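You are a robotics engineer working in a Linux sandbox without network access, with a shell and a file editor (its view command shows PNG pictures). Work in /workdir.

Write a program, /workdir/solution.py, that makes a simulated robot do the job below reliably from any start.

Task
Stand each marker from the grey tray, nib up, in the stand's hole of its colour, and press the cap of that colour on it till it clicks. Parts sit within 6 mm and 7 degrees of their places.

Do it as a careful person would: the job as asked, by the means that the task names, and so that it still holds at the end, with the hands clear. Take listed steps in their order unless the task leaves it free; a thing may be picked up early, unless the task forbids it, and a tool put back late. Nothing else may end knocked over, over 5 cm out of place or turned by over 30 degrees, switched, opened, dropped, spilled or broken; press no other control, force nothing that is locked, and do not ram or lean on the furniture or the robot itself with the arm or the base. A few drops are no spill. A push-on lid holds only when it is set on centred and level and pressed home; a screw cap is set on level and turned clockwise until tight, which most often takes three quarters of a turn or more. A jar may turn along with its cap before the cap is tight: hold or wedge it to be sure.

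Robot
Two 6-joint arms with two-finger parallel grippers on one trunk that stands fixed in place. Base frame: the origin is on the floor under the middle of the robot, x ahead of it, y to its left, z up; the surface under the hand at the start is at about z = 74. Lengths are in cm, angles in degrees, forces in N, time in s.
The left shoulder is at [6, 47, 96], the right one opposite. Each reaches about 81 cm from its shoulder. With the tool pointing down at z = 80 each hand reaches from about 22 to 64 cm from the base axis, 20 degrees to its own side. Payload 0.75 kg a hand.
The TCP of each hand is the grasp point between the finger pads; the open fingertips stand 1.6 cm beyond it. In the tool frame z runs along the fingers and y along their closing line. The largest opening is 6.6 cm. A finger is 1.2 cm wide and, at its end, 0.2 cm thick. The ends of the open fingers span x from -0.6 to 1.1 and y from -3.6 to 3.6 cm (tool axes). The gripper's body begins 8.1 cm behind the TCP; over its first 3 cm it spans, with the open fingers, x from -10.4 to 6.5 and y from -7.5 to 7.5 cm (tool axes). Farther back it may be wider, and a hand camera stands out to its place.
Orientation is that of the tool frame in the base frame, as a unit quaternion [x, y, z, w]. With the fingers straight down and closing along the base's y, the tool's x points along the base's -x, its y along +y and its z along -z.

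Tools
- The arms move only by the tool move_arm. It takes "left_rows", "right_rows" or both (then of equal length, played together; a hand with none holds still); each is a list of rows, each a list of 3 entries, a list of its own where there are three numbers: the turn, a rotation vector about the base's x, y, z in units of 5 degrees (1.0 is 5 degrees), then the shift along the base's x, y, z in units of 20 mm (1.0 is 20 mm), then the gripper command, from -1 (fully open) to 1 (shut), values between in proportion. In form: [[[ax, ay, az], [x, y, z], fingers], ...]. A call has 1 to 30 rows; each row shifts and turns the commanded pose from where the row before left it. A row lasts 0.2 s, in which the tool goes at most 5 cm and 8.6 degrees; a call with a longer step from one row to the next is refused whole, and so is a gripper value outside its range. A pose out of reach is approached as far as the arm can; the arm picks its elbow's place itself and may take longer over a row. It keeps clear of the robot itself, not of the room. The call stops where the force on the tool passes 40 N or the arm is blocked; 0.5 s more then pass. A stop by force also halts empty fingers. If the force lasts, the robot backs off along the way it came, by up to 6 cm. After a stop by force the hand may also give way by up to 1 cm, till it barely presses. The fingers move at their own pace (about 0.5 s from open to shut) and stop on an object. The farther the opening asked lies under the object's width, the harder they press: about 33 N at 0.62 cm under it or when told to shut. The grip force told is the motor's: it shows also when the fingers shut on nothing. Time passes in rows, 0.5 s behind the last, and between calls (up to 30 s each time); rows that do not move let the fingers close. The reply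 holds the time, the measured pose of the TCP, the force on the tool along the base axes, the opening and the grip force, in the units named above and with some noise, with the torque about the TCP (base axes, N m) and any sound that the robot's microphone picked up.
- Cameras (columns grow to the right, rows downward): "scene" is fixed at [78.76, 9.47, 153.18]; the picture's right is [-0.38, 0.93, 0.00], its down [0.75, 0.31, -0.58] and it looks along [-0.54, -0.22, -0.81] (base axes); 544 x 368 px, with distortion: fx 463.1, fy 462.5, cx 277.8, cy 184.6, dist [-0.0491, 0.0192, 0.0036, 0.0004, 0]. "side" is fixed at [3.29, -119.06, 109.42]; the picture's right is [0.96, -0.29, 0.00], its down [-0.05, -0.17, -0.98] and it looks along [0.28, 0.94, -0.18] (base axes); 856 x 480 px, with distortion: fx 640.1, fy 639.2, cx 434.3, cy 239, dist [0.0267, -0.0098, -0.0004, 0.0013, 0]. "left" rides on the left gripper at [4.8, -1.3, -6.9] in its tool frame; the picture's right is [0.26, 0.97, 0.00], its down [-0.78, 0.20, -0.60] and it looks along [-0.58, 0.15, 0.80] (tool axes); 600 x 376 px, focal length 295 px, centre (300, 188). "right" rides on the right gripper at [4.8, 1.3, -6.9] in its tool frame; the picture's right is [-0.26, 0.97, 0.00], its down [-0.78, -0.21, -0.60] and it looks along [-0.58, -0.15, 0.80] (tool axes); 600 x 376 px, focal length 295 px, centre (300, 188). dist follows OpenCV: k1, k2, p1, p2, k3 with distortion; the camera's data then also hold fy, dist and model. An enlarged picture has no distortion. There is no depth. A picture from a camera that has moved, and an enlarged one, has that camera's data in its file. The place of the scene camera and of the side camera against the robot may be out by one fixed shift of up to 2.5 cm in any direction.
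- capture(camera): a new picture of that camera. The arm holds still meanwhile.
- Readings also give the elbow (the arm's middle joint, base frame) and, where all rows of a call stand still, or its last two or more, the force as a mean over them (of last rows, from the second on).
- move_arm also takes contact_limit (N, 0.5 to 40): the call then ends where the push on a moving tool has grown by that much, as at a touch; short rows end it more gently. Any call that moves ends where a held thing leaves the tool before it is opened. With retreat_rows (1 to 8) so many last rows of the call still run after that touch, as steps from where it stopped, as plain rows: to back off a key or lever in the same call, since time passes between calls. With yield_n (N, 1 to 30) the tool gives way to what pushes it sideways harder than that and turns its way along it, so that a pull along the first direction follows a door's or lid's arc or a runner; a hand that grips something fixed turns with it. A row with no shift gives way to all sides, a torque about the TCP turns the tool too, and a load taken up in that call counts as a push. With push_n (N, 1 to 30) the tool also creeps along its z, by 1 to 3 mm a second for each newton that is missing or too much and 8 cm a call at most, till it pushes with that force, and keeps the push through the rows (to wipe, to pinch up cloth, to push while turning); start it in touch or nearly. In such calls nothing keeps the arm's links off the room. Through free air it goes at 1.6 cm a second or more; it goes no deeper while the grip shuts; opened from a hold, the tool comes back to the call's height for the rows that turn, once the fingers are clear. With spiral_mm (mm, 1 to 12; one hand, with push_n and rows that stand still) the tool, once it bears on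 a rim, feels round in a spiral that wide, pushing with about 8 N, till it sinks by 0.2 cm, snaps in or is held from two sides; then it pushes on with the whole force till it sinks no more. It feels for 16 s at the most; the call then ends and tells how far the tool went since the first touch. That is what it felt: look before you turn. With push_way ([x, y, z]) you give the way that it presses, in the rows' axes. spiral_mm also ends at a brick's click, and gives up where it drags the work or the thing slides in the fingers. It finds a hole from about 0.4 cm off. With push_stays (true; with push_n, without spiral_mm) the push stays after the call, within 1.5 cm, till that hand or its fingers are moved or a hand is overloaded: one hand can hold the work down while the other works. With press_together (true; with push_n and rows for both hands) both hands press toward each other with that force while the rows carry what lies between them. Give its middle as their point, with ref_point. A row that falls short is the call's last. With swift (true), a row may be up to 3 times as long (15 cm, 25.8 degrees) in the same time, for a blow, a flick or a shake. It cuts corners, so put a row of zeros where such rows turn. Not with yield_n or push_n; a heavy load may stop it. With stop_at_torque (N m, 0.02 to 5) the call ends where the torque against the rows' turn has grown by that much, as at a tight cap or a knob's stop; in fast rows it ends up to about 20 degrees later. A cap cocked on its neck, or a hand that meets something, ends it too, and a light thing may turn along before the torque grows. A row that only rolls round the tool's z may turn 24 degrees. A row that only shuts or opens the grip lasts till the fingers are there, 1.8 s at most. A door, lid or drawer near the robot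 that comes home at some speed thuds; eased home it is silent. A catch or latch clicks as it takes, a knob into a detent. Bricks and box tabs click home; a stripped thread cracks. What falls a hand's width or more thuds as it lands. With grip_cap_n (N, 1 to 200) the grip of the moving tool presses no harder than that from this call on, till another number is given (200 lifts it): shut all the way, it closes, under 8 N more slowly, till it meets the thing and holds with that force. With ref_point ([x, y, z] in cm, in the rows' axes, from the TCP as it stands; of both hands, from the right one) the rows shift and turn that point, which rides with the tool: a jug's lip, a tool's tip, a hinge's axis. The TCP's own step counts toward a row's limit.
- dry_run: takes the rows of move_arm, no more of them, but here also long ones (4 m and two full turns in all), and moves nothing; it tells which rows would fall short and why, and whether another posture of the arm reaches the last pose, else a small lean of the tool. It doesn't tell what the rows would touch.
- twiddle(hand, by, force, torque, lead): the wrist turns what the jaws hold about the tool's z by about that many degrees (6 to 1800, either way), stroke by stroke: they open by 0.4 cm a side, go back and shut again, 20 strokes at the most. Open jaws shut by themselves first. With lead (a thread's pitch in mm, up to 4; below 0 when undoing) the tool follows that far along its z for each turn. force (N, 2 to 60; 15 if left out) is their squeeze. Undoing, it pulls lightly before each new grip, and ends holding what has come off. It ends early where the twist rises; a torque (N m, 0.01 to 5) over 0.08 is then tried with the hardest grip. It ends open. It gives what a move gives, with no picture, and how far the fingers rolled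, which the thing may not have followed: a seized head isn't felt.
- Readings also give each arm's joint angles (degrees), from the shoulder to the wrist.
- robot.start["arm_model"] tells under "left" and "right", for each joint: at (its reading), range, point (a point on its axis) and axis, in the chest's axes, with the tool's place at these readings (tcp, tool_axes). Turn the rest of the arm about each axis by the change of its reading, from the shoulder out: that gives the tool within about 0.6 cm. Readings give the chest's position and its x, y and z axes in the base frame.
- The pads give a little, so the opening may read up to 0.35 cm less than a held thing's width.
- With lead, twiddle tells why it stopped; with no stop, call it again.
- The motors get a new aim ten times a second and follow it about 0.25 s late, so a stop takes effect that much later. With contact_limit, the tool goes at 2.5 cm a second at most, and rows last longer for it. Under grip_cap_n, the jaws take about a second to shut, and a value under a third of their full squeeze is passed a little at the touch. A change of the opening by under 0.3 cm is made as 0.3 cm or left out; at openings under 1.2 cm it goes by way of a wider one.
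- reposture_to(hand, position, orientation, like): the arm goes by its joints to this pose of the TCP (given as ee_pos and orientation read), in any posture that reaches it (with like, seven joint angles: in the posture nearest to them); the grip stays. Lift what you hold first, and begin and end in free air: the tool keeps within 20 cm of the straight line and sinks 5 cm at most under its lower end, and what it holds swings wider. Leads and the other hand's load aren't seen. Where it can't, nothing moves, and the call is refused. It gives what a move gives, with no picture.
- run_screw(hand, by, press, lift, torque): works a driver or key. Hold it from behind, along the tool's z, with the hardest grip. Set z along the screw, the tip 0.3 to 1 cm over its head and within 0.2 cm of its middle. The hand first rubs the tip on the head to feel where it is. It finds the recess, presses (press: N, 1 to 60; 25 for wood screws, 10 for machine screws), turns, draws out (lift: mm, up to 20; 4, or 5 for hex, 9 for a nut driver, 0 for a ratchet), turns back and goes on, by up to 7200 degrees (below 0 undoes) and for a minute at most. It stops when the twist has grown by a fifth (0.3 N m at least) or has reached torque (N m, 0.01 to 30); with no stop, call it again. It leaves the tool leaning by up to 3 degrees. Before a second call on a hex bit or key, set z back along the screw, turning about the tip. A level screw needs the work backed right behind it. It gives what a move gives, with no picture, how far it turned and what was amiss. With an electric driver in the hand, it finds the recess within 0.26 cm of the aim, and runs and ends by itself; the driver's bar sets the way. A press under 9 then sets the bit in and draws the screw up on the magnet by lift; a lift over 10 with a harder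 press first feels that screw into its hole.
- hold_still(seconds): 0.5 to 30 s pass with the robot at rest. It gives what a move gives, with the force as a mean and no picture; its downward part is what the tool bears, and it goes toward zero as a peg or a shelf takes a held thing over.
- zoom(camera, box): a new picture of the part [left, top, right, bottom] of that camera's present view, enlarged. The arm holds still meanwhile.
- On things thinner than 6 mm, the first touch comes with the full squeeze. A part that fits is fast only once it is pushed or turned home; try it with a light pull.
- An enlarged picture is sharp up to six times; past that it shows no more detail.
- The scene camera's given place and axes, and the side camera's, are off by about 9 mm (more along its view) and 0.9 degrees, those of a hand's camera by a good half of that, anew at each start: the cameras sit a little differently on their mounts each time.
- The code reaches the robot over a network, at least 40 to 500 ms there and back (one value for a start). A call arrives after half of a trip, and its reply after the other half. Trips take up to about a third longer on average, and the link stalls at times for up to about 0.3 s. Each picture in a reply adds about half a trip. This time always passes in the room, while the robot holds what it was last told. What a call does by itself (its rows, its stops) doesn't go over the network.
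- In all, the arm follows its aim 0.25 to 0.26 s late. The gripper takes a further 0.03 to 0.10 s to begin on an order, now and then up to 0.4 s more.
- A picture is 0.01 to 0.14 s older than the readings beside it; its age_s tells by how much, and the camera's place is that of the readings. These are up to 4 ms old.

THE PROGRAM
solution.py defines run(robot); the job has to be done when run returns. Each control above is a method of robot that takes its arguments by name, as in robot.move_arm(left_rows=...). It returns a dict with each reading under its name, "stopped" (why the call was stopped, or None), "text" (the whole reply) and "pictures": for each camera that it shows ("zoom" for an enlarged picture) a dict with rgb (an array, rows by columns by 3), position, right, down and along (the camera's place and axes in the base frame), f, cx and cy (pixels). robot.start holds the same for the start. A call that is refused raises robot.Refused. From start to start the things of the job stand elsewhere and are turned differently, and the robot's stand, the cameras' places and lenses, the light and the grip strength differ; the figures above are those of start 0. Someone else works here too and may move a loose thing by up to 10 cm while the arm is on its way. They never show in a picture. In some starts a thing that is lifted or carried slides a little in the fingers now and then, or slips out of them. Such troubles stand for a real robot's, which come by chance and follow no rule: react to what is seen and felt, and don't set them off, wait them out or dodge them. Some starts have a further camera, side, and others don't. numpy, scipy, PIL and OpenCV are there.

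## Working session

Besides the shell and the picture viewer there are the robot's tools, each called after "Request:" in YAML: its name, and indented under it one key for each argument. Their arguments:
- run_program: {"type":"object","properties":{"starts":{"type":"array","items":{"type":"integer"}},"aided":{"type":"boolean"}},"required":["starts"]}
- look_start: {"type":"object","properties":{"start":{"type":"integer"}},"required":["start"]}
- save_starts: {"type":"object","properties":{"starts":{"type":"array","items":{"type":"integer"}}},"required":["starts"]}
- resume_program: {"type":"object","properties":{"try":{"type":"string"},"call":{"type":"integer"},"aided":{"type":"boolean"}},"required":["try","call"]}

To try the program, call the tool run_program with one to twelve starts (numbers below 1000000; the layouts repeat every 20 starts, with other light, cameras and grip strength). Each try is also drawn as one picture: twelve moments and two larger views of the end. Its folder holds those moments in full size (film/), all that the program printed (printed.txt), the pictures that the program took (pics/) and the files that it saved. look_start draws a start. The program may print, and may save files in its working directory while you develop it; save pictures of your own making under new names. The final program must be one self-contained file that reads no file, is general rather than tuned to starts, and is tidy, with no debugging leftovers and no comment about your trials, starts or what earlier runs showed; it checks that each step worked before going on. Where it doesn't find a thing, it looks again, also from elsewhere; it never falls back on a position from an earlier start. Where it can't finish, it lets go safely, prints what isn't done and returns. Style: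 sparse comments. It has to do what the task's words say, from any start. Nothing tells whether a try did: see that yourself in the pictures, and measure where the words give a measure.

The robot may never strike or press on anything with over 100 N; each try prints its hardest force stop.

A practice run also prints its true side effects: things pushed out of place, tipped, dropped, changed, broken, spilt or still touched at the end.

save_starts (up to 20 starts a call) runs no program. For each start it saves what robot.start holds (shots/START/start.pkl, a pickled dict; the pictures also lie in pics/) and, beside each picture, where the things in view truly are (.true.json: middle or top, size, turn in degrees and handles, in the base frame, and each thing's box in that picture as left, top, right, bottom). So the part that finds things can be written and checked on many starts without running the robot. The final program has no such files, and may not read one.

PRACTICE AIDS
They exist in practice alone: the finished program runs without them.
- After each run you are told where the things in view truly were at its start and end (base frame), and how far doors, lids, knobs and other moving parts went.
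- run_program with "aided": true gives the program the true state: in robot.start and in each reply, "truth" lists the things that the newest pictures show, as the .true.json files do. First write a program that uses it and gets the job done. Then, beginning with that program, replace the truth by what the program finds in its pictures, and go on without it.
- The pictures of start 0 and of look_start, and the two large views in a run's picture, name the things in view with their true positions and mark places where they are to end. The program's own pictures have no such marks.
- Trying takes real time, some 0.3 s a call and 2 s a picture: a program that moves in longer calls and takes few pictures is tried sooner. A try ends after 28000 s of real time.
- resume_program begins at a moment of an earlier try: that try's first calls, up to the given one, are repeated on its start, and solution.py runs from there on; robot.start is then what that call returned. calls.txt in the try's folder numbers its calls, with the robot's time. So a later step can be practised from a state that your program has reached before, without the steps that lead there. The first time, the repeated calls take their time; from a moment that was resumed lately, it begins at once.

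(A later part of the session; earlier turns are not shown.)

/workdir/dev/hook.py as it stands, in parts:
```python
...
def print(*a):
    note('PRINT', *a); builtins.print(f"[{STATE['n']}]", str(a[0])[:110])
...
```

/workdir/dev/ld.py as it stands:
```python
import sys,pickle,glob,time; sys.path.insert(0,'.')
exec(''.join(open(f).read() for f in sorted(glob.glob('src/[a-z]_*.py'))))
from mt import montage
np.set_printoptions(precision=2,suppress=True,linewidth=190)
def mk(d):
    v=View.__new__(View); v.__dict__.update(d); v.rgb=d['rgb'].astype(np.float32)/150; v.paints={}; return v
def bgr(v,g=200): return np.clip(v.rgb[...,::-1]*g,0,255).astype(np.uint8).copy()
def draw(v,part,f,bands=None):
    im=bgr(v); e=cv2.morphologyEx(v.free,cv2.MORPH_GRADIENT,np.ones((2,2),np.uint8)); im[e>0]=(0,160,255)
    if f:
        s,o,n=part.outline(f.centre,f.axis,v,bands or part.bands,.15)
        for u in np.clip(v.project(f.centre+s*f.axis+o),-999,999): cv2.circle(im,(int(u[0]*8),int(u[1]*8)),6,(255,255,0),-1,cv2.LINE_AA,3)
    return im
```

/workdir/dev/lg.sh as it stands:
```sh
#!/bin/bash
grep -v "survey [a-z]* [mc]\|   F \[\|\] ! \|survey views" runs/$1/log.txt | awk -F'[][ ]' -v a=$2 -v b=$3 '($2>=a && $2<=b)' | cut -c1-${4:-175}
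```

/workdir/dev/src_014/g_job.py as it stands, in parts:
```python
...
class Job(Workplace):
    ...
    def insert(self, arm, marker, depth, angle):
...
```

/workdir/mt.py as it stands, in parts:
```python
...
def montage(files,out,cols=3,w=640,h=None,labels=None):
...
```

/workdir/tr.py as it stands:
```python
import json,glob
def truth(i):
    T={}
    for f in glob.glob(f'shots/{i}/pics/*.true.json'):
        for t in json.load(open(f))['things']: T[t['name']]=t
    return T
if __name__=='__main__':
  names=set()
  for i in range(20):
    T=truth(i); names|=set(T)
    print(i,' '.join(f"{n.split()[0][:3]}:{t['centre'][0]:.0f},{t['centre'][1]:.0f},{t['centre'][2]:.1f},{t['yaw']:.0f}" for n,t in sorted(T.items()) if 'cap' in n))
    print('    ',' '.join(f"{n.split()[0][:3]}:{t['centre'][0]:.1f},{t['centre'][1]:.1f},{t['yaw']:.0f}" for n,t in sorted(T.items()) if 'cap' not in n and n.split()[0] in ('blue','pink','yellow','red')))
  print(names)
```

```bash
cd /workdir; dev/lg.sh 016_start102 520 700 200 | head -70; echo; dev/lg.sh 016_start110 555 620 200 | head -30; cat mt.py
```

```text
[523 1167s] near orange cap q 0.95 c [37.78  2.71 74.78] yaw -95 tilt 90.0 | err [ 0.28 -0.19  0.08] tyaw -100.0 ttilt 91 cert 0.32 m 0.30
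[523 1167s] > take orange cap left cost 0.3 gap 0.42 open 4.22 c [0.65 0.   1.06] end q [-59.  47.  77.  15.  48. 117.]
[527 1174s] < take 2.98
[528 1176s] > put_down orange cap
[536 1214s] < put_down 
[542 1233s] near-bad orange cap NONE [26.9, 41.4, 98.9]
[542 1233s] > look_aside orange cap
[545 1243s] near-bad orange cap NONE [26.9, 41.4, 98.9]
[545 1243s] < look_aside False
[545 1243s] PRINT the orange cap is not where it was
[545 1243s] > survey 
[578 1296s] PRINT the orange cap was not found
[578 1296s] > survey 
[583 1306s] move_arm left  {'heard': 'thud'} F [ 4.5 -5.9 -0.7] w 4.18
[611 1351s] PRINT the orange cap was not found
[611 1351s] > survey 
[647 1414s] near yellow marker q 0.68 c [47.53  7.27 75.16] yaw -0 tilt 90.2 | err [ 0.43 -0.13  0.06] tyaw -90.0 ttilt 90 cert 0.31 m 0.19
[647 1414s] > take yellow marker left cost 1.0 gap 0.47 open 2.54 c [0.4  0.   0.95] tilt 0 q [-43.  61.  46.  -0.  73. -43.]
[653 1424s] < take 1.33
[658 1442s] stand [-0.14 -0.06  0.    0.  ]
[660 1442s] held yellow marker q 0.56 c [52.69  0.3  87.05] yaw -152 tilt 0.5 | err [ 0.49 -0.1   0.05] tyaw -114.0 ttilt 0 slid [-0.02 -0.07  0.01] [ 0.   -0.27  0.28]
[661 1444s] < bring [52.57  0.38 79.49] high 0.01
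[662 1446s] < bring [52.57  0.38 77.79] high -0.01
[663 1449s] < bring [52.57  0.38 75.34] high 0.03
[663 1449s] > let_go 1.33 [51.59  0.88 82.25] [ -54.   59.   85.  146.   58. -161.]
[667 1452s] standing yellow marker q 0.65 c [52.58  0.37 81.67] yaw -8 tilt 0.1 | err [ 0.48 -0.13  0.17] tyaw -108.0 ttilt 0 off [ 0.02 -0.02  0.04]
[672 1471s] near yellow cap q 0.79 c [ 45.96 -15.52  75.19] yaw 164 tilt 89.8 | err [ 0.46 -0.02  0.09] tyaw 82.0 ttilt 91 cert 0.15 m 0.12
[672 1471s] > take yellow cap right cost 0.5 gap 0.35 open 4.22 c [0.4  0.   1.15] end q [ 31.  38.  99.  43.  29. -79.]
[678 1482s] PRINT the fingers missed the yellow cap
[678 1482s] > survey 

[558 1331s] standing orange cap q 0.70 c [48.91 -4.39 87.65] yaw 167 tilt 0.6 | err [0.21 0.61 0.15] tyaw 166.0 ttilt 0 off [-0.14  0.01  0.01]
[562 1347s] near-bad yellow marker NONE [42.4, 15.2, 75.2]
[562 1347s] > look_aside yellow marker
[565 1356s] near-bad yellow marker NONE [42.4, 15.2, 75.2]
[565 1356s] < look_aside False
[565 1356s] PRINT the yellow marker is not where it was
[565 1356s] > survey 
[602 1434s] near yellow marker q 0.55 c [42.45 15.79 75.31] yaw 15 tilt 88.9 | err [0.05 0.59 0.11] tyaw -76.0 ttilt 90 cert 0.10 m 0.07
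[602 1434s] > look_aside yellow marker
[604 1440s] near yellow marker q 0.92 c [42.39 15.76 75.31] yaw 16 tilt 88.7 | err [-0.01  0.56  0.11] tyaw -76.0 ttilt 90 cert 0.61 m 0.51
[604 1440s] < look_aside True
[606 1446s] near yellow marker q 0.60 c [42.44 15.77 75.3 ] yaw 15 tilt 89.0 | err [0.04 0.57 0.1 ] tyaw -76.0 ttilt 90 cert 0.72 m 0.10
[606 1446s] > take yellow marker left cost 0.2 gap 0.48 open 2.54 c [0.4  0.   0.95] tilt 0 q [-41.  41.  87.   1.  52. -57.]
[611 1456s] < take 1.34
[616 1479s] stand [-0.14  0.01  0.    0.01]
[618 1479s] held yellow marker q 0.72 c [45.59  9.54 87.3 ] yaw -28 tilt 0.4 | err [-0.01  0.64  0.1 ] tyaw -168.0 ttilt 1 slid [-0.   -0.   -0.09] [-0.    0.37  0.25]
import sys,cv2,numpy as np,os
def montage(files,out,cols=3,w=640,h=None,labels=None):
    ims=[]
    for i,f in enumerate(files):
        im=cv2.imread(f) if isinstance(f,str) else f
        hh=h or int(w*0.66)
        s=min(w/im.shape[1],hh/im.shape[0]); im=cv2.resize(im,None,fx=s,fy=s,interpolation=cv2.INTER_CUBIC if s>1 else cv2.INTER_AREA)
        c=np.zeros((hh,w,3),np.uint8); c[:im.shape[0],:im.shape[1]]=im[:hh,:w]
        t=labels[i] if labels else (os.path.basename(f)[:-4] if isinstance(f,str) else str(i))
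        cv2.putText(c,t,(4,16),0,0.5,(0,255,255),1); ims.append(c)
    while len(ims)%cols: ims.append(ims[0]*0)
    cv2.imwrite(out,np.vstack([np.hstack(ims[i:i+cols]) for i in range(0,len(ims),cols)]))
if __name__=='__main__':
    montage(sys.argv[4:],sys.argv[1],int(sys.argv[2]),int(sys.argv[3]))
```

```bash
cd /workdir; awk '{print $1,$2,$4}' runs/015_start110/calls.txt | sed -n '660,800p' | tr '\n' ';' | sed 's/move_arm/m/g'; echo; ls runs/015_start110/pics | grep zoom | grep png | tr '\n' ' ' | tail -c 900
```

```text
660 1558.0 m;661 1559.3 m;662 1560.8 m;663 1562.2 m;664 1565.0 m;665 1565.2 zoom;666 1565.5 zoom;667 1570.5 m;668 1575.0 m;669 1579.1 m;670 1580.5 m;671 1580.7 zoom;672 1582.2 m;673 1585.1 m;674 1586.7 m;675 1588.8 m;676 1590.4 m;677 1591.8 m;678 1594.3 m;679 1599.5 m;680 1604.5 m;681 1611.0 m;682 1611.2 zoom;683 1611.6 zoom;684 1612.0 capture;685 1614.3 m;686 1615.9 m;687 1617.5 m;688 1617.7 zoom;689 1618.1 zoom;690 1618.5 capture;691 1620.3 m;692 1622.7 m;693 1624.6 m;694 1625.9 m;695 1628.7 m;696 1628.9 zoom;697 1629.3 zoom;698 1634.6 m;699 1639.6 m;700 1645.2 m;701 1646.6 m;702 1646.8 zoom;703 1648.3 m;704 1651.1 m;705 1652.6 m;706 1654.8 m;707 1656.1 m;708 1658.7 m;709 1663.3 m;710 1667.6 m;711 1673.3 m;712 1673.5 zoom;713 1673.9 zoom;714 1674.2 zoom;715 1676.5 m;716 1679.0 m;717 1681.2 m;718 1682.6 m;719 1683.9 m;720 1685.2 m;721 1686.5 m;722 1688.1 m;723 1689.2 m;724 1692.2 m;725 1692.4 zoom;726 1692.8 zoom;727 1699.0 m;728 1705.5 m;729 1706.8 m;730 1707.1 zoom;731 1708.6 m;732 1711.6 m;733 1713.7 m;734 1715.3 m;735 1716.8 m;736 1718.4 m;737 1719.7 m;738 1720.9 m;739 1723.4 m;740 1727.5 m;741 1727.7 capture;742 1730.2 m;743 1730.5 capture;744 1732.8 m;745 1733.1 capture;746 1736.5 m;747 1736.7 capture;748 1739.7 m;749 1740.0 capture;750 1742.7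 m;751 1742.9 capture;752 1746.1 m;753 1746.3 capture;754 1748.8 m;755 1749.0 capture;756 1753.4 m;757 1759.9 m;758 1760.2 capture;759 1763.1 m;760 1763.4 capture;761 1766.7 m;762 1767.0 capture;763 1770.2 m;764 1770.4 capture;765 1773.6 m;766 1773.9 capture;767 1777.2 m;768 1777.5 capture;769 1780.6 m;770 1780.8 capture;771 1783.4 m;772 1783.7 capture;773 1789.8 m;774 1794.7 m;775 1796.0 m;776 1796.3 zoom;777 1797.8 m;778 1800.7 m;779 1802.9 m;780 1804.2 m;781 1805.9 m;782 1808.5 m;783 1812.7 m;784 1813.0 capture;785 1815.5 m;786 1815.8 capture;787 1818.2 m;788 1818.4 capture;789 1821.6 m;790 1821.8 capture;791 1824.8 m;792 1825.1 capture;793 1827.9 m;794 1828.1 capture;795 1831.1 m;796 1831.3 capture;797 1833.7 m;798 1834.0 capture;799 1839.0 m;800 1845.5 m;
ng 382_zoom.png 394_zoom.png 395_zoom.png 406_zoom.png 407_zoom.png 414_zoom.png 417_zoom.png 428_zoom.png 429_zoom.png 430_zoom.png 447_zoom.png 448_zoom.png 454_zoom.png 465_zoom.png 466_zoom.png 479_zoom.png 480_zoom.png 485_zoom.png 488_zoom.png 538_zoom.png 541_zoom.png 543_zoom.png 545_zoom.png 547_zoom.png 549_zoom.png 552_zoom.png 554_zoom.png 603_zoom.png 605_zoom.png 607_zoom.png 623_zoom.png 636_zoom.png 637_zoom.png 638_zoom.png 649_zoom.png 651_zoom.png 656_zoom.png 672_zoom.png 673_zoom.png 680_zoom.png 681_zoom.png 687_zoom.png 700_zoom.png 702_zoom.png 712_zoom.png 713_zoom.png 714_zoom.png 725_zoom.png 726_zoom.png 731_zoom.png 742_zoom.png 743_zoom.png 748_zoom.png 749_zoom.png 756_zoom.png 757_zoom.png 763_zoom.png 773_zoom.png 774_zoom.png 775_zoom.png 786_zoom.png 787_zoom.png 791_zoom.png 838_zoom.png 883_zoom.png 929_zoom.png 931_zoom.png 933_zoom.png 979_zoom.png 
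```

```bash
cd /workdir; P=runs/015_start110/pics; ls $P | grep png | sort -n | awk -F_ '$1>=786' | grep zoom | tr '\n' ' '; python3 mt.py view/a.png 3 520 $P/791_zoom.png $P/838_zoom.png $P/883_zoom.png $P/929_zoom.png $P/931_zoom.png $P/933_zoom.png; ls runs/016_start102/pics | grep png | sort -n | awk -F_ '$1>=590 && $1<=700' | tr '\n' ' '; ls runs/016_start102 | grep o05
```

```text
786_zoom.png 787_zoom.png 791_zoom.png 838_zoom.png 883_zoom.png 929_zoom.png 931_zoom.png 933_zoom.png 979_zoom.png 1027_zoom.png 1074_zoom.png 1122_zoom.png 1170_zoom.png 597_zoom.png 600_zoom.png 602_right.png 604_right.png 606_right.png 608_right.png 610_right.png 612_right.png 614_right.png 616_right.png 619_left.png 621_left.png 623_left.png 625_left.png 627_left.png 629_left.png 631_left.png 634_left.png 636_left.png 638_left.png 640_left.png 642_left.png 644_left.png 646_left.png 648_left.png 650_left.png 653_right.png 655_right.png 657_right.png 659_right.png 661_right.png 663_right.png 665_right.png 667_right.png 669_right.png 671_right.png 673_right.png 676_right.png 678_right.png 680_right.png 682_right.png 684_right.png 687_left.png 689_left.png 691_left.png 693_left.png 695_left.png 697_left.png 699_left.png o0500_near_orange_marker.jpg
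o0511_held_orange_marker.jpg
o0518_stand_orange_marker.jpg
o0523_near_orange_cap.jpg
o0542_near_orange_cap.jpg
o0545_near_orange_cap.jpg
```

View /workdir/view/a.png

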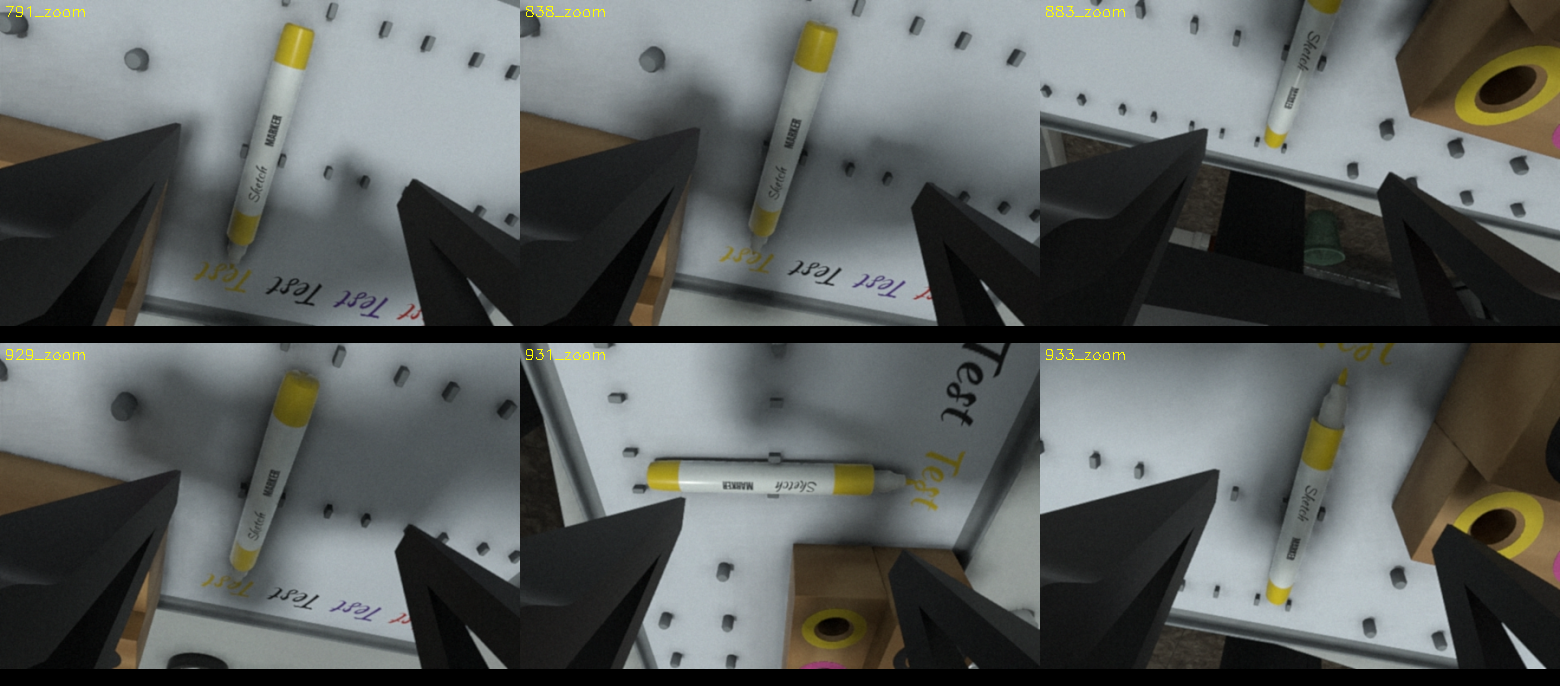

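```bash
cd /workdir; grep "yellow marker" runs/016_start110/log.txt | cut -c1-170 | head; echo; for r in 010_start10 011_start10 013_start50 014_start70; do echo $r; grep "yellow marker" runs/$r/log.txt | grep "near\|survey" | cut -c1-150 | head -4; done; dev/lg.sh 016_start110 380 560 190 | grep -v "bring\|let_go\|standing\|held" | head -50
```

```text
[78 212s] survey yellow marker q 0.81 c [39.32 15.28 75.31] yaw 13 tilt 89.9 | err [-0.08  0.58  0.11] tyaw -78.0 ttilt 90 cert 0.04 m 0.28
[204 524s] survey yellow marker q 0.79 c [38.91 14.87 75.33] yaw 15 tilt 90.0 | err [0.01 0.57 0.13] tyaw -76.0 ttilt 90 cert 0.08 m 0.25
[562 1347s] near-bad yellow marker NONE [42.4, 15.2, 75.2]
[562 1347s] > look_aside yellow marker
[565 1356s] near-bad yellow marker NONE [42.4, 15.2, 75.2]
[565 1356s] PRINT the yellow marker is not where it was
[599 1422s] survey yellow marker q 0.77 c [42.42 15.8  75.31] yaw 15 tilt 89.2 | err [0.02 0.6  0.11] tyaw -76.0 ttilt 90 cert 0.03 m 0.22
[602 1434s] near yellow marker q 0.55 c [42.45 15.79 75.31] yaw 15 tilt 88.9 | err [0.05 0.59 0.11] tyaw -76.0 ttilt 90 cert 0.10 m 0.07
[602 1434s] > look_aside yellow marker
[604 1440s] near yellow marker q 0.92 c [42.39 15.76 75.31] yaw 16 tilt 88.7 | err [-0.01  0.56  0.11] tyaw -76.0 ttilt 90 cert 0.61 m 0.51

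010_start10
[62 185s] survey yellow marker q 0.73 c [39.27 15.14 75.25] yaw 13 tilt 89.7 | err [-0.03  0.44  0.05] tyaw -78.0 ttilt 90 
[116 314s] survey yellow marker q 0.78 c [39.48 15.23 75.28] yaw 13 tilt 90.0 | err [-0.12  0.33  0.08] tyaw -78.0 ttilt 90 
[167 443s] survey yellow marker NONE [39.6, 14.9, 75.2]
[189 504s] survey yellow marker q 0.76 c [39.53 15.26 75.29] yaw 13 tilt 89.6 | err [-0.07  0.36  0.09] tyaw -78.0 ttilt 90 
011_start10
[70 200s] survey yellow marker q 0.72 c [39.28 15.18 75.2 ] yaw 13 tilt 90.0 | err [-0.02  0.48 -0.  ] tyaw -78.0 ttilt 90 cert 0.02 m 0.15
[491 1227s] near yellow marker q 0.82 c [39.26 15.25 75.17] yaw 13 tilt 89.3 | err [-0.04  0.55 -0.03] tyaw -78.0 ttilt 90 cert 0.25 m 0.23
013_start50
[70 197s] survey yellow marker q 0.72 c [39.38 15.23 75.29] yaw 13 tilt 89.9 | err [-0.02  0.53  0.09] tyaw -78.0 ttilt 90 cert 0.02 m 0.15
[224 570s] survey yellow marker q 0.82 c [39.16 14.99 75.33] yaw 12 tilt 89.7 | err [-0.04  0.39  0.13] tyaw -78.0 ttilt 90 cert 0.05 m 0.19
[608 1459s] near yellow marker q 0.80 c [39.14 15.1  75.32] yaw 12 tilt 89.3 | err [-0.06  0.5   0.12] tyaw -78.0 ttilt 90 cert 0.25 m 0.20
014_start70
[78 226s] survey yellow marker q 0.93 c [39.29 15.21 75.28] yaw 13 tilt 89.8 | err [-0.11  0.51  0.08] tyaw -78.0 ttilt 90 cert 0.05 m 0.36
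[201 559s] survey yellow marker q 0.92 c [39.02 14.91 75.3 ] yaw 14 tilt 90.1 | err [-0.08  0.41  0.1 ] tyaw -77.0 ttilt 90 cert 0.10 m 0.34
[547 1440s] near yellow marker q 1.06 c [39.   14.98 75.24] yaw 14 tilt 89.2 | err [-0.1   0.48  0.04] tyaw -77.0 ttilt 90 cert 0.56 m 0.45
[380 938s] stand [0.08 0.04 0.   0.01]
[396 971s] near purple cap q 0.77 c [32.49 10.95 75.18] yaw -99 tilt 89.7 | err [-0.01  0.45  0.08] tyaw 173.0 ttilt 91 cert 0.06 m 0.07
[396 971s] > look_aside purple cap
[399 982s] near-bad purple cap q 0.48 c [32.43 10.26 75.26] yaw -100 tilt 90.0 | err [-0.07 -0.24  0.16] tyaw 173.0 ttilt 91 
[399 982s] < look_aside False
[404 999s] near purple cap q 0.81 c [32.51 10.76 75.21] yaw -100 tilt 88.8 | err [0.01 0.26 0.11] tyaw 173.0 ttilt 91 cert 0.26 m 0.21
[404 999s] > take purple cap right cost 1.1 gap 0.22 open 2.26 c [1.18 0.37 1.61] tilt 30 q [ 62.  52.  71.  17.  31. 149.]
[410 1010s] < take 1.26
[415 1027s] stand [ 0.07 -0.06  0.   -0.02]
[430 1048s] move_arm right  {'heard': 'snap'} F [3.9 6.1 8.3] w 1.26
[439 1068s] near pink marker q 0.93 c [ 45.79 -12.23  75.32] yaw 13 tilt 89.9 | err [0.39 0.67 0.12] tyaw -77.0 ttilt 90 cert 0.43 m 0.33
[439 1068s] > take pink marker right cost 0.6 gap 0.51 open 2.54 c [0.4  0.   1.04] tilt 10 q [39. 58. 54.  4. 77. 25.]
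[444 1078s] < take 1.34
[449 1098s] stand [-0.01 -0.05  0.    0.  ]
[465 1137s] near pink cap q 0.87 c [37.08 10.88 75.29] yaw -24 tilt 88.9 | err [0.08 0.48 0.09] tyaw -118.0 ttilt 91 cert 0.20 m 0.16
[465 1137s] > take pink cap left cost 0.5 gap 0.48 open 2.56 c [0.4 0.  1.1] tilt 20 flip q [-46.  52.  67.  -7.  79. 161.]
[470 1146s] < take 1.3
[475 1164s] stand [-0.07  0.01  0.    0.02]
[482 1173s] settle 4 [ 0.01 -0.04  0.04] 0.41
[487 1182s] move_arm left  {'heard': 'snap'} F [0.1 1.1 7.8] w 1.3
[497 1205s] near orange marker q 0.66 c [ 48.2  -20.83  75.31] yaw 14 tilt 89.3 | err [0.6  0.77 0.11] tyaw -77.0 ttilt 90 cert 0.32 m 0.23
[497 1205s] > take orange marker right cost 0.4 gap 0.37 open 2.54 c [0.4  0.   0.95] tilt 0 q [32. 44. 81. -0. 54. 18.]
[504 1218s] < take 1.34
[509 1237s] stand [-0.    0.02  0.   -0.  ]
[524 1269s] near orange cap q 0.93 c [39.55 36.14 74.87] yaw 58 tilt 89.9 | err [-0.35  0.54  0.17] tyaw 53.0 ttilt 91 cert 0.30 m 0.27
[524 1269s] > take orange cap left cost 0.2 gap 0.45 open 2.56 c [0.4 0.  1.1] tilt 20 q [ -7.  30. 114. -25.  47. -46.]
[533 1285s] < take 1.3
[538 1303s] stand [0.01 0.06 0.   0.  ]
[547 1316s] settle 6 [-0.07 -0.02 -0.02] 0.63
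[553 1326s] move_arm left  {'heard': 'snap'} F [-1.6  5.7 10.8] w 1.3
```

```bash
cd /workdir; P=runs/016_start102/pics; python3 mt.py view/a.png 3 520 runs/016_start102/o0523_near_orange_cap.jpg $P/597_zoom.png $P/600_zoom.png $P/619_left.png $P/623_left.png $P/634_left.png; grep "orange cap" runs/016_start102/log.txt | cut -c1-200; ls runs/015_start102/film; awk '{print $1,$2,$4}' runs/015_start102/calls.txt | sed -n '600,760p' | tr '\n' ';' | sed 's/move_arm/m/g'
```

```text
[78 196s] survey orange cap q 0.83 c [37.96  2.67 74.82] yaw -98 tilt 90.5 | err [ 0.36 -0.23  0.12] tyaw -101.0 ttilt 91 cert 0.02 m 0.13
[523 1167s] near orange cap q 0.95 c [37.78  2.71 74.78] yaw -95 tilt 90.0 | err [ 0.28 -0.19  0.08] tyaw -100.0 ttilt 91 cert 0.32 m 0.30
[523 1167s] > take orange cap left cost 0.3 gap 0.42 open 4.22 c [0.65 0.   1.06] end q [-59.  47.  77.  15.  48. 117.]
[528 1176s] > put_down orange cap
[542 1233s] near-bad orange cap NONE [26.9, 41.4, 98.9]
[542 1233s] > look_aside orange cap
[545 1243s] near-bad orange cap NONE [26.9, 41.4, 98.9]
[545 1243s] PRINT the orange cap is not where it was
[578 1296s] PRINT the orange cap was not found
[611 1351s] PRINT the orange cap was not found
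[644 1408s] survey orange cap q 0.73 c [40.6  -3.34 75.18] yaw 91 tilt 89.9 | err [ 0.4  -0.04  0.08] tyaw 1.0 ttilt 91 cert 0.02 m 0.11
[711 1540s] survey orange cap q 0.47 c [40.51 -3.47 75.19] yaw 89 tilt 88.9 | err [ 0.31 -0.17  0.09] tyaw 1.0 ttilt 91 cert 0.05 m 0.25
[744 1615s] near orange cap q 0.88 c [40.72 -3.41 75.14] yaw 90 tilt 89.9 | err [ 0.52 -0.11  0.04] tyaw 1.0 ttilt 91 cert 0.22 m 0.17
[744 1615s] > take orange cap right cost 0.2 gap 0.50 open 4.22 c [0.65 0.   1.06] end q [ 55.  50.  69. -14.  53.  63.]
[749 1624s] > put_down orange cap
[758 1647s] near orange cap q 0.91 c [ 54.62 -33.33  75.13] yaw 149 tilt 89.4 | err [ 0.32 -0.13  0.03] tyaw 60.0 ttilt 91 cert 0.43 m 0.21
[758 1647s] > take orange cap right cost 0.3 gap 0.44 open 2.56 c [0.4 0.  1.1] tilt 20 q [  22.   40.   93.  -26.   38. -107.]
[769 1674s] held orange cap q 0.75 c [ 52.47 -13.92  91.64] yaw 48 tilt 0.6 | err [ 0.37 -0.12  0.24] tyaw -120.0 ttilt 2 slid [-0.17 -0.03 -0.12] [ 0.07  0.51 -0.19]
[781 1691s] standing orange cap q 0.81 c [ 52.67 -13.98  87.53] yaw 28 tilt 0.3 | err [ 0.37 -0.18  0.13] tyaw -120.0 ttilt 1 off [0.04 0.02 0.02]
00_0s.png
01_64s.png
02_109s.png
03_185s.png
04_279s.png
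05_444s.png
06_611s.png
07_892s.png
08_1045s.png
09_1293s.png
10_1517s.png
11_1774s.png
600 1353.8 m;601 1355.0 m;602 1357.5 m;603 1357.6 zoom;604 1357.7 zoom;605 1363.1 m;606 1367.8 m;607 1371.9 m;608 1375.9 m;609 1377.5 m;610 1377.5 zoom;611 1378.8 m;612 1381.3 m;613 1383.3 m;614 1384.7 m;615 1385.9 m;616 1388.2 m;617 1392.5 m;618 1394.7 m;619 1396.4 m;620 1398.0 m;621 1400.4 m;622 1405.9 m;623 1407.0 m;624 1407.1 zoom;625 1412.8 m;626 1418.4 m;627 1418.5 zoom;628 1422.2 m;629 1422.3 capture;630 1424.4 m;631 1424.5 capture;632 1427.4 m;633 1427.4 capture;634 1430.3 m;635 1430.4 capture;636 1432.9 m;637 1433.0 capture;638 1435.7 m;639 1435.7 capture;640 1438.7 m;641 1438.7 capture;642 1441.0 m;643 1441.1 capture;644 1445.0 m;645 1451.1 m;646 1451.2 capture;647 1453.5 m;648 1453.5 capture;649 1456.5 m;650 1456.5 capture;651 1459.5 m;652 1459.6 capture;653 1463.1 m;654 1463.2 capture;655 1465.9 m;656 1466.0 capture;657 1469.4 m;658 1469.5 capture;659 1471.8 m;660 1471.8 capture;661 1477.9 m;662 1482.0 m;663 1482.1 zoom;664 1485.0 m;665 1485.1 zoom;666 1490.9 m;667 1496.3 m;668 1496.3 zoom;669 1497.5 m;670 1500.1 m;671 1502.1 m;672 1507.8 m;673 1510.3 m;674 1516.6 m;675 1522.7 m;676 1528.1 m;677 1528.1 zoom;678 1528.2 zoom;679 1528.3 zoom;680 1530.5 m;681 1531.8 m;682 1533.2 m;683 1534.5 m;684 1535.9 m;685 1537.3 m;686 1538.7 m;687 1538.7 zoom;688 1538.8 zoom;689 1540.4 m;690 1541.8 m;691 1544.2 m;692 1546.1 m;693 1547.3 m;694 1548.5 m;695 1549.6 m;696 1550.8 m;697 1552.0 m;698 1553.1 m;699 1554.3 m;700 1555.5 m;701 1556.6 m;702 1558.0 m;703 1560.8 m;704 1564.5 m;705 1564.6 zoom;706 1564.7 zoom;707 1564.9 zoom;708 1566.7 m;709 1569.0 m;710 1571.0 m;711 1572.2 m;712 1573.3 m;713 1574.5 m;714 1575.7 m;715 1576.9 m;716 1578.0 m;717 1579.2 m;718 1580.4 m;719 1581.5 m;720 1582.9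 m;721 1585.7 m;722 1589.5 m;723 1589.6 zoom;724 1589.7 zoom;725 1589.8 zoom;726 1591.4 m;727 1592.8 m;728 1594.1 m;729 1595.5 m;730 1597.9 m;731 1600.0 m;732 1601.2 m;733 1602.3 m;734 1603.5 m;735 1604.7 m;736 1605.8 m;737 1607.0 m;738 1608.2 m;739 1609.3 m;740 1610.5 m;741 1611.9 m;742 1614.6 m;743 1615.6 m;744 1620.7 m;745 1627.5 m;746 1633.7 m;747 1635.8 m;748 1637.6 m;749 1639.2 m;750 1641.5 m;751 1645.6 m;752 1649.6 m;753 1649.6 capture;754 1651.7 m;755 1651.8 capture;756 1653.9 m;757 1654.0 capture;758 1656.5 m;759 1656.5 capture;760 1659.0 m;
```

View /workdir/view/a.png

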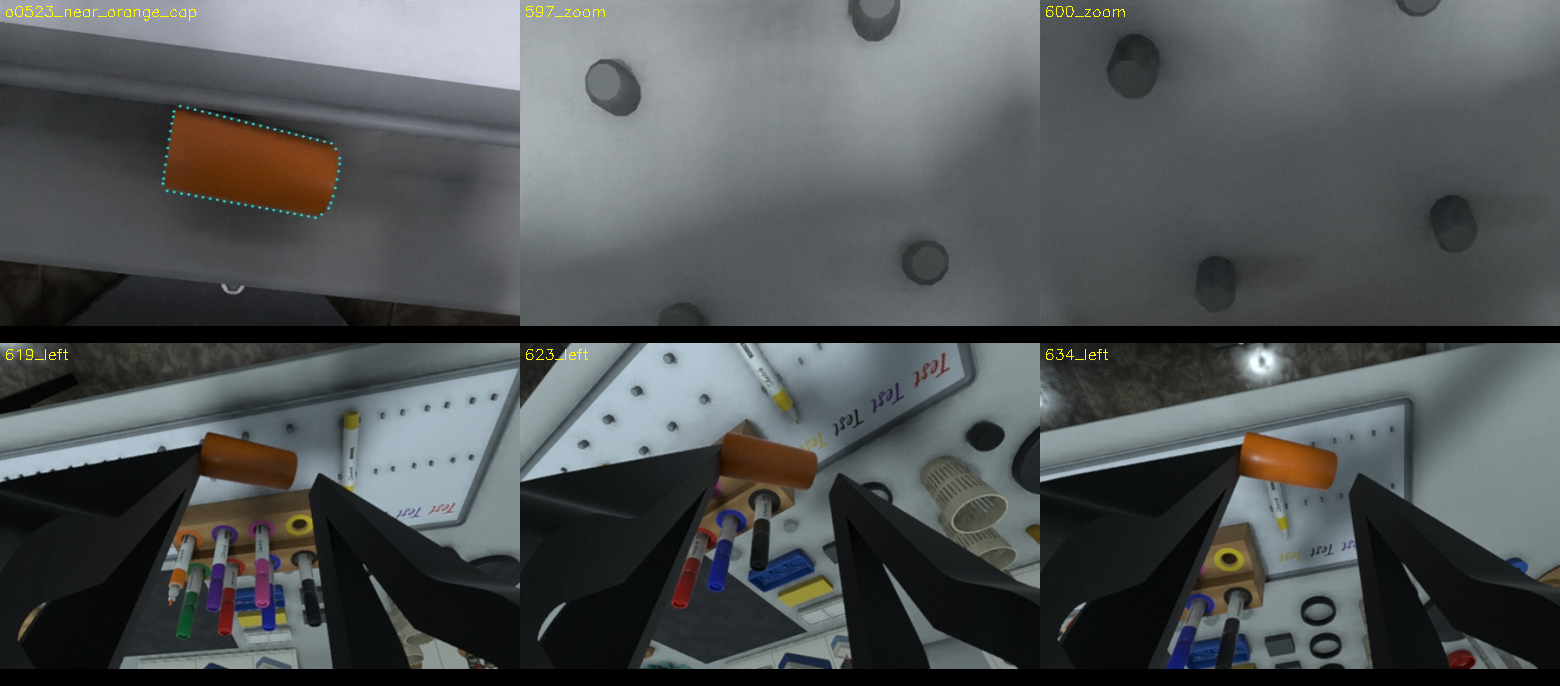

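```bash
cd /workdir; P=runs/015_start102/pics; ls $P | grep png | sort -n | awk -F_ '$1>=640 && $1<=800' | grep zoom | tr '\n' ' '; python3 - <<'E'
import re,os
calls=[l.split() for l in open('/workdir/runs/015_start102/calls.txt')]
pics=sorted((int(f.split('_')[0]),f) for f in os.listdir('/workdir/runs/015_start102/pics') if f.endswith('png') and not f.startswith('000'))
cc=[int(c[0]) for c in calls if c[3] in('zoom','capture')]
m=dict(zip(cc,[f for _,f in pics])); print(len(cc),len(pics))
import sys; sys.path.insert(0,'/workdir')
from mt import montage
sel=[610,624,627,629,663,668,677,678,679,705,706,723]
montage(['/workdir/runs/015_start102/pics/'+m[c] for c in sel],'/workdir/view/a.png',4,400,labels=[str(c) for c in sel])
E
```

```text
648_zoom.png 649_zoom.png 659_zoom.png 660_zoom.png 667_zoom.png 681_zoom.png 684_zoom.png 721_zoom.png 723_zoom.png 726_zoom.png 736_zoom.png 737_zoom.png 738_zoom.png 746_zoom.png 747_zoom.png 764_zoom.png 765_zoom.png 766_zoom.png 782_zoom.png 783_zoom.png 784_zoom.png 197 197
```

View /workdir/view/a.png

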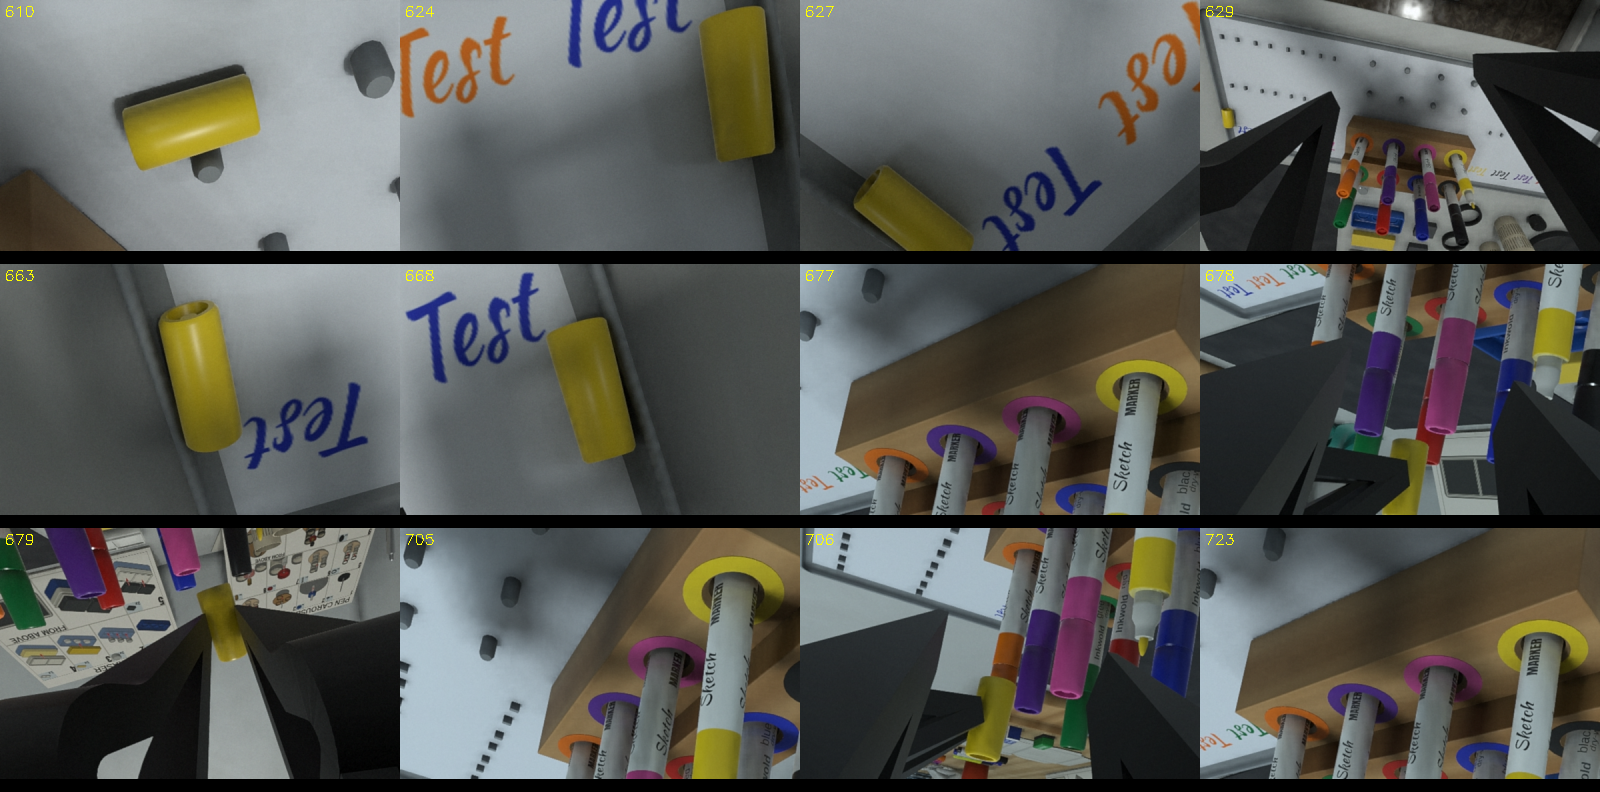

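```bash
cd /workdir; cat dev/sv2.py; ls runs/01[346]*/s0*.pkl | wc -l; ls runs/01[346]*/s0[3-9]*.pkl; nproc; cat dev/sim.py | head -80
```

```text
exec(open('dev/ld.py').read())
from multiprocessing import Pool
def one(fn):
  D,stand,T=pickle.load(open(fn,'rb')); V=[mk(d) for d in D]; room=Room(stand,[]); t0=time.time(); out=[]
  W=Workplace.__new__(Workplace); W.stand=stand; W.parts={(k,c):Part(k,c) for c in ORDER for k in('marker','cap')}
  T={(n.split()[-1],n.split()[0]):t for n,t in T.items()}; E=[]
  for k,p in W.parts.items():
    t=T.get(k)
    if not t or t['centre'][2]>79: p.placed=True; continue
    found=[(W.merit(p,f[0]),f) for f in find_anywhere(p,V,room) if f]
    m,f=max(found,key=lambda x:x[0],default=(0,None))
    if m<=.4: out.append(f'{p.name} NONE({m:.2f})'); continue
    p.note(f,.3); E.append((p.kind=='marker',m,f[0].quality-f[1].quality)); e=norm(p.centre-t['centre'])
    dy=deg(wrap(heading(p.axis)-rad(t['yaw']+(90 if p.kind=='marker' else 0)))) if t['tilt']>45 else deg(np.arccos(p.axis[2]))
    if e>1.4 or (abs(dy)>8 and p.kind=="marker") or m<.52: out.append(f'{p.name} m{m:.2f} e{e:.1f} d{dy:.0f} z{p.axis[2]:.1f}')
  E=np.array(E)
  return f"{fn[5:]} {len(V)}v {time.time()-t0:.0f}s merit {E[:,1].min():.2f} markermargin {min(E[E[:,0]>0,2],default=9):.2f} "+'; '.join(out)
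if __name__=='__main__':
  for l in Pool(2).imap(one,sys.argv[1:]): print(l,flush=True)
50
runs/013_start42/s0577.pkl
runs/013_start44/s0447.pkl
runs/013_start47/s0410.pkl
runs/013_start47/s0604.pkl
runs/013_start48/s0331.pkl
runs/013_start51/s0328.pkl
runs/014_start52/s0532.pkl
runs/014_start53/s0541.pkl
runs/014_start57/s0547.pkl
runs/014_start62/s0650.pkl
runs/016_start102/s0578.pkl
runs/016_start102/s0611.pkl
runs/016_start102/s0644.pkl
runs/016_start102/s0711.pkl
runs/016_start107/s0436.pkl
runs/016_start110/s0599.pkl
2
import sys,time,glob,pickle; sys.path.insert(0,'.')
exec(''.join(open(f).read() for f in sorted(glob.glob('src/[a-z]_*.py'))))
from tr import truth
np.set_printoptions(precision=1,suppress=True,linewidth=190)
class R: Refused=KeyError
def layout(i):
    T=truth(i); b,r=[np.array(T[n]['centre']) for n in('blue whiteboard marker','red whiteboard marker')]
    yaw=heading(r-b)-np.pi/2; c=(b+r)/2+8.1*level(yaw); stand=np.r_[c[:2],74.38,yaw]; P={}
    for n,t in T.items():
        w=n.split(); P[w[-1],w[0]]=np.array(t['centre']),level(rad(t['yaw']+(90 if w[-1]=='marker' else 0))) if t['tilt']>45 else UP.copy()
    return stand,P
def follow(s,path,opening=None,**k):
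    if any(q is None for q in path): raise Exception('None in path')
    if len(path): s.reading=path[-1]
    if opening is not None: s.opening=opening; s.width=opening or s.fake
    return {'stopped':None}
Arm.follow=follow; Arm.settle=lambda *a,**k:True; Arm.look=lambda *a:None
def press(s,*a): s.clicked=True
Arm.press=press
def describe(m):
    h=m.hold
    return f"{m.arm.name[0]}{m.cost:.1f}/"+('end' if abs(h.axis[1])>.5 else f"{deg(np.arcsin(-h.axis[2])):.0f}{'f' if h.axis[0]>0 else ''}")+('a' if h.centre[1] else '')+(f"!{m.gap:.2f}" if m.gap<.25 else '')
class Sim(Job):
    def locate_stand(s):
        for a in s.arms: s.park(a)
    def calibrate(s): pass
    def survey(s): s.upset=False; s.surveys+=1
    def look_closely(s,arm,part):
        part.certainty=1
        if not arm.has_in_view(arm.q,np.array([part.at(w*part.length/2) for w in (1,-1)])): s.out.append('(noview '+part.name+')')
        return True
    def track_stand(s,*a): pass
    def measure_hold(s,*a): return True
    def measure_standing(s,*a): return 0
    def take(s,part,m):
        m.arm.fake=part.length if is_endwise(m.hold) else 2*part.radius
        if part.kind=='cap' or m.cost>1.2: s.out.append(part.colour[:3]+('M' if part.kind=='marker' else '')+' '+describe(m))
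        Job.take(s,part,m)
    def put_down(s,arm):
        p=arm.held[0]; Job.put_down(s,arm); l=s.room().local(p.centre); s.out.append(f"->({l[0]:.0f},{l[1]:.0f},{deg(heading(p.axis)):.0f})")
def make(i):
    r=R(); r.start=pickle.load(open(f'shots/{i}/start.pkl','rb')); j=Sim(r); j.stand,P=layout(i); j.out=[]
    for k,(c,a) in P.items(): j.parts[k].centre,j.parts[k].axis=c,a
    return j
if __name__=='__main__':
  import builtins
  for i in map(int,sys.argv[1:]):
    j=make(i); t0=time.time()
    print=lambda *a: j.out.append('['+str(a[0])+']')
    try: j.work()
    except Trouble as e: print('ABORT',e); print(e)
    builtins.print(i,j.stand[:2],f'{time.time()-t0:.0f}s',' '.join(j.out)[:700],flush=True)
```

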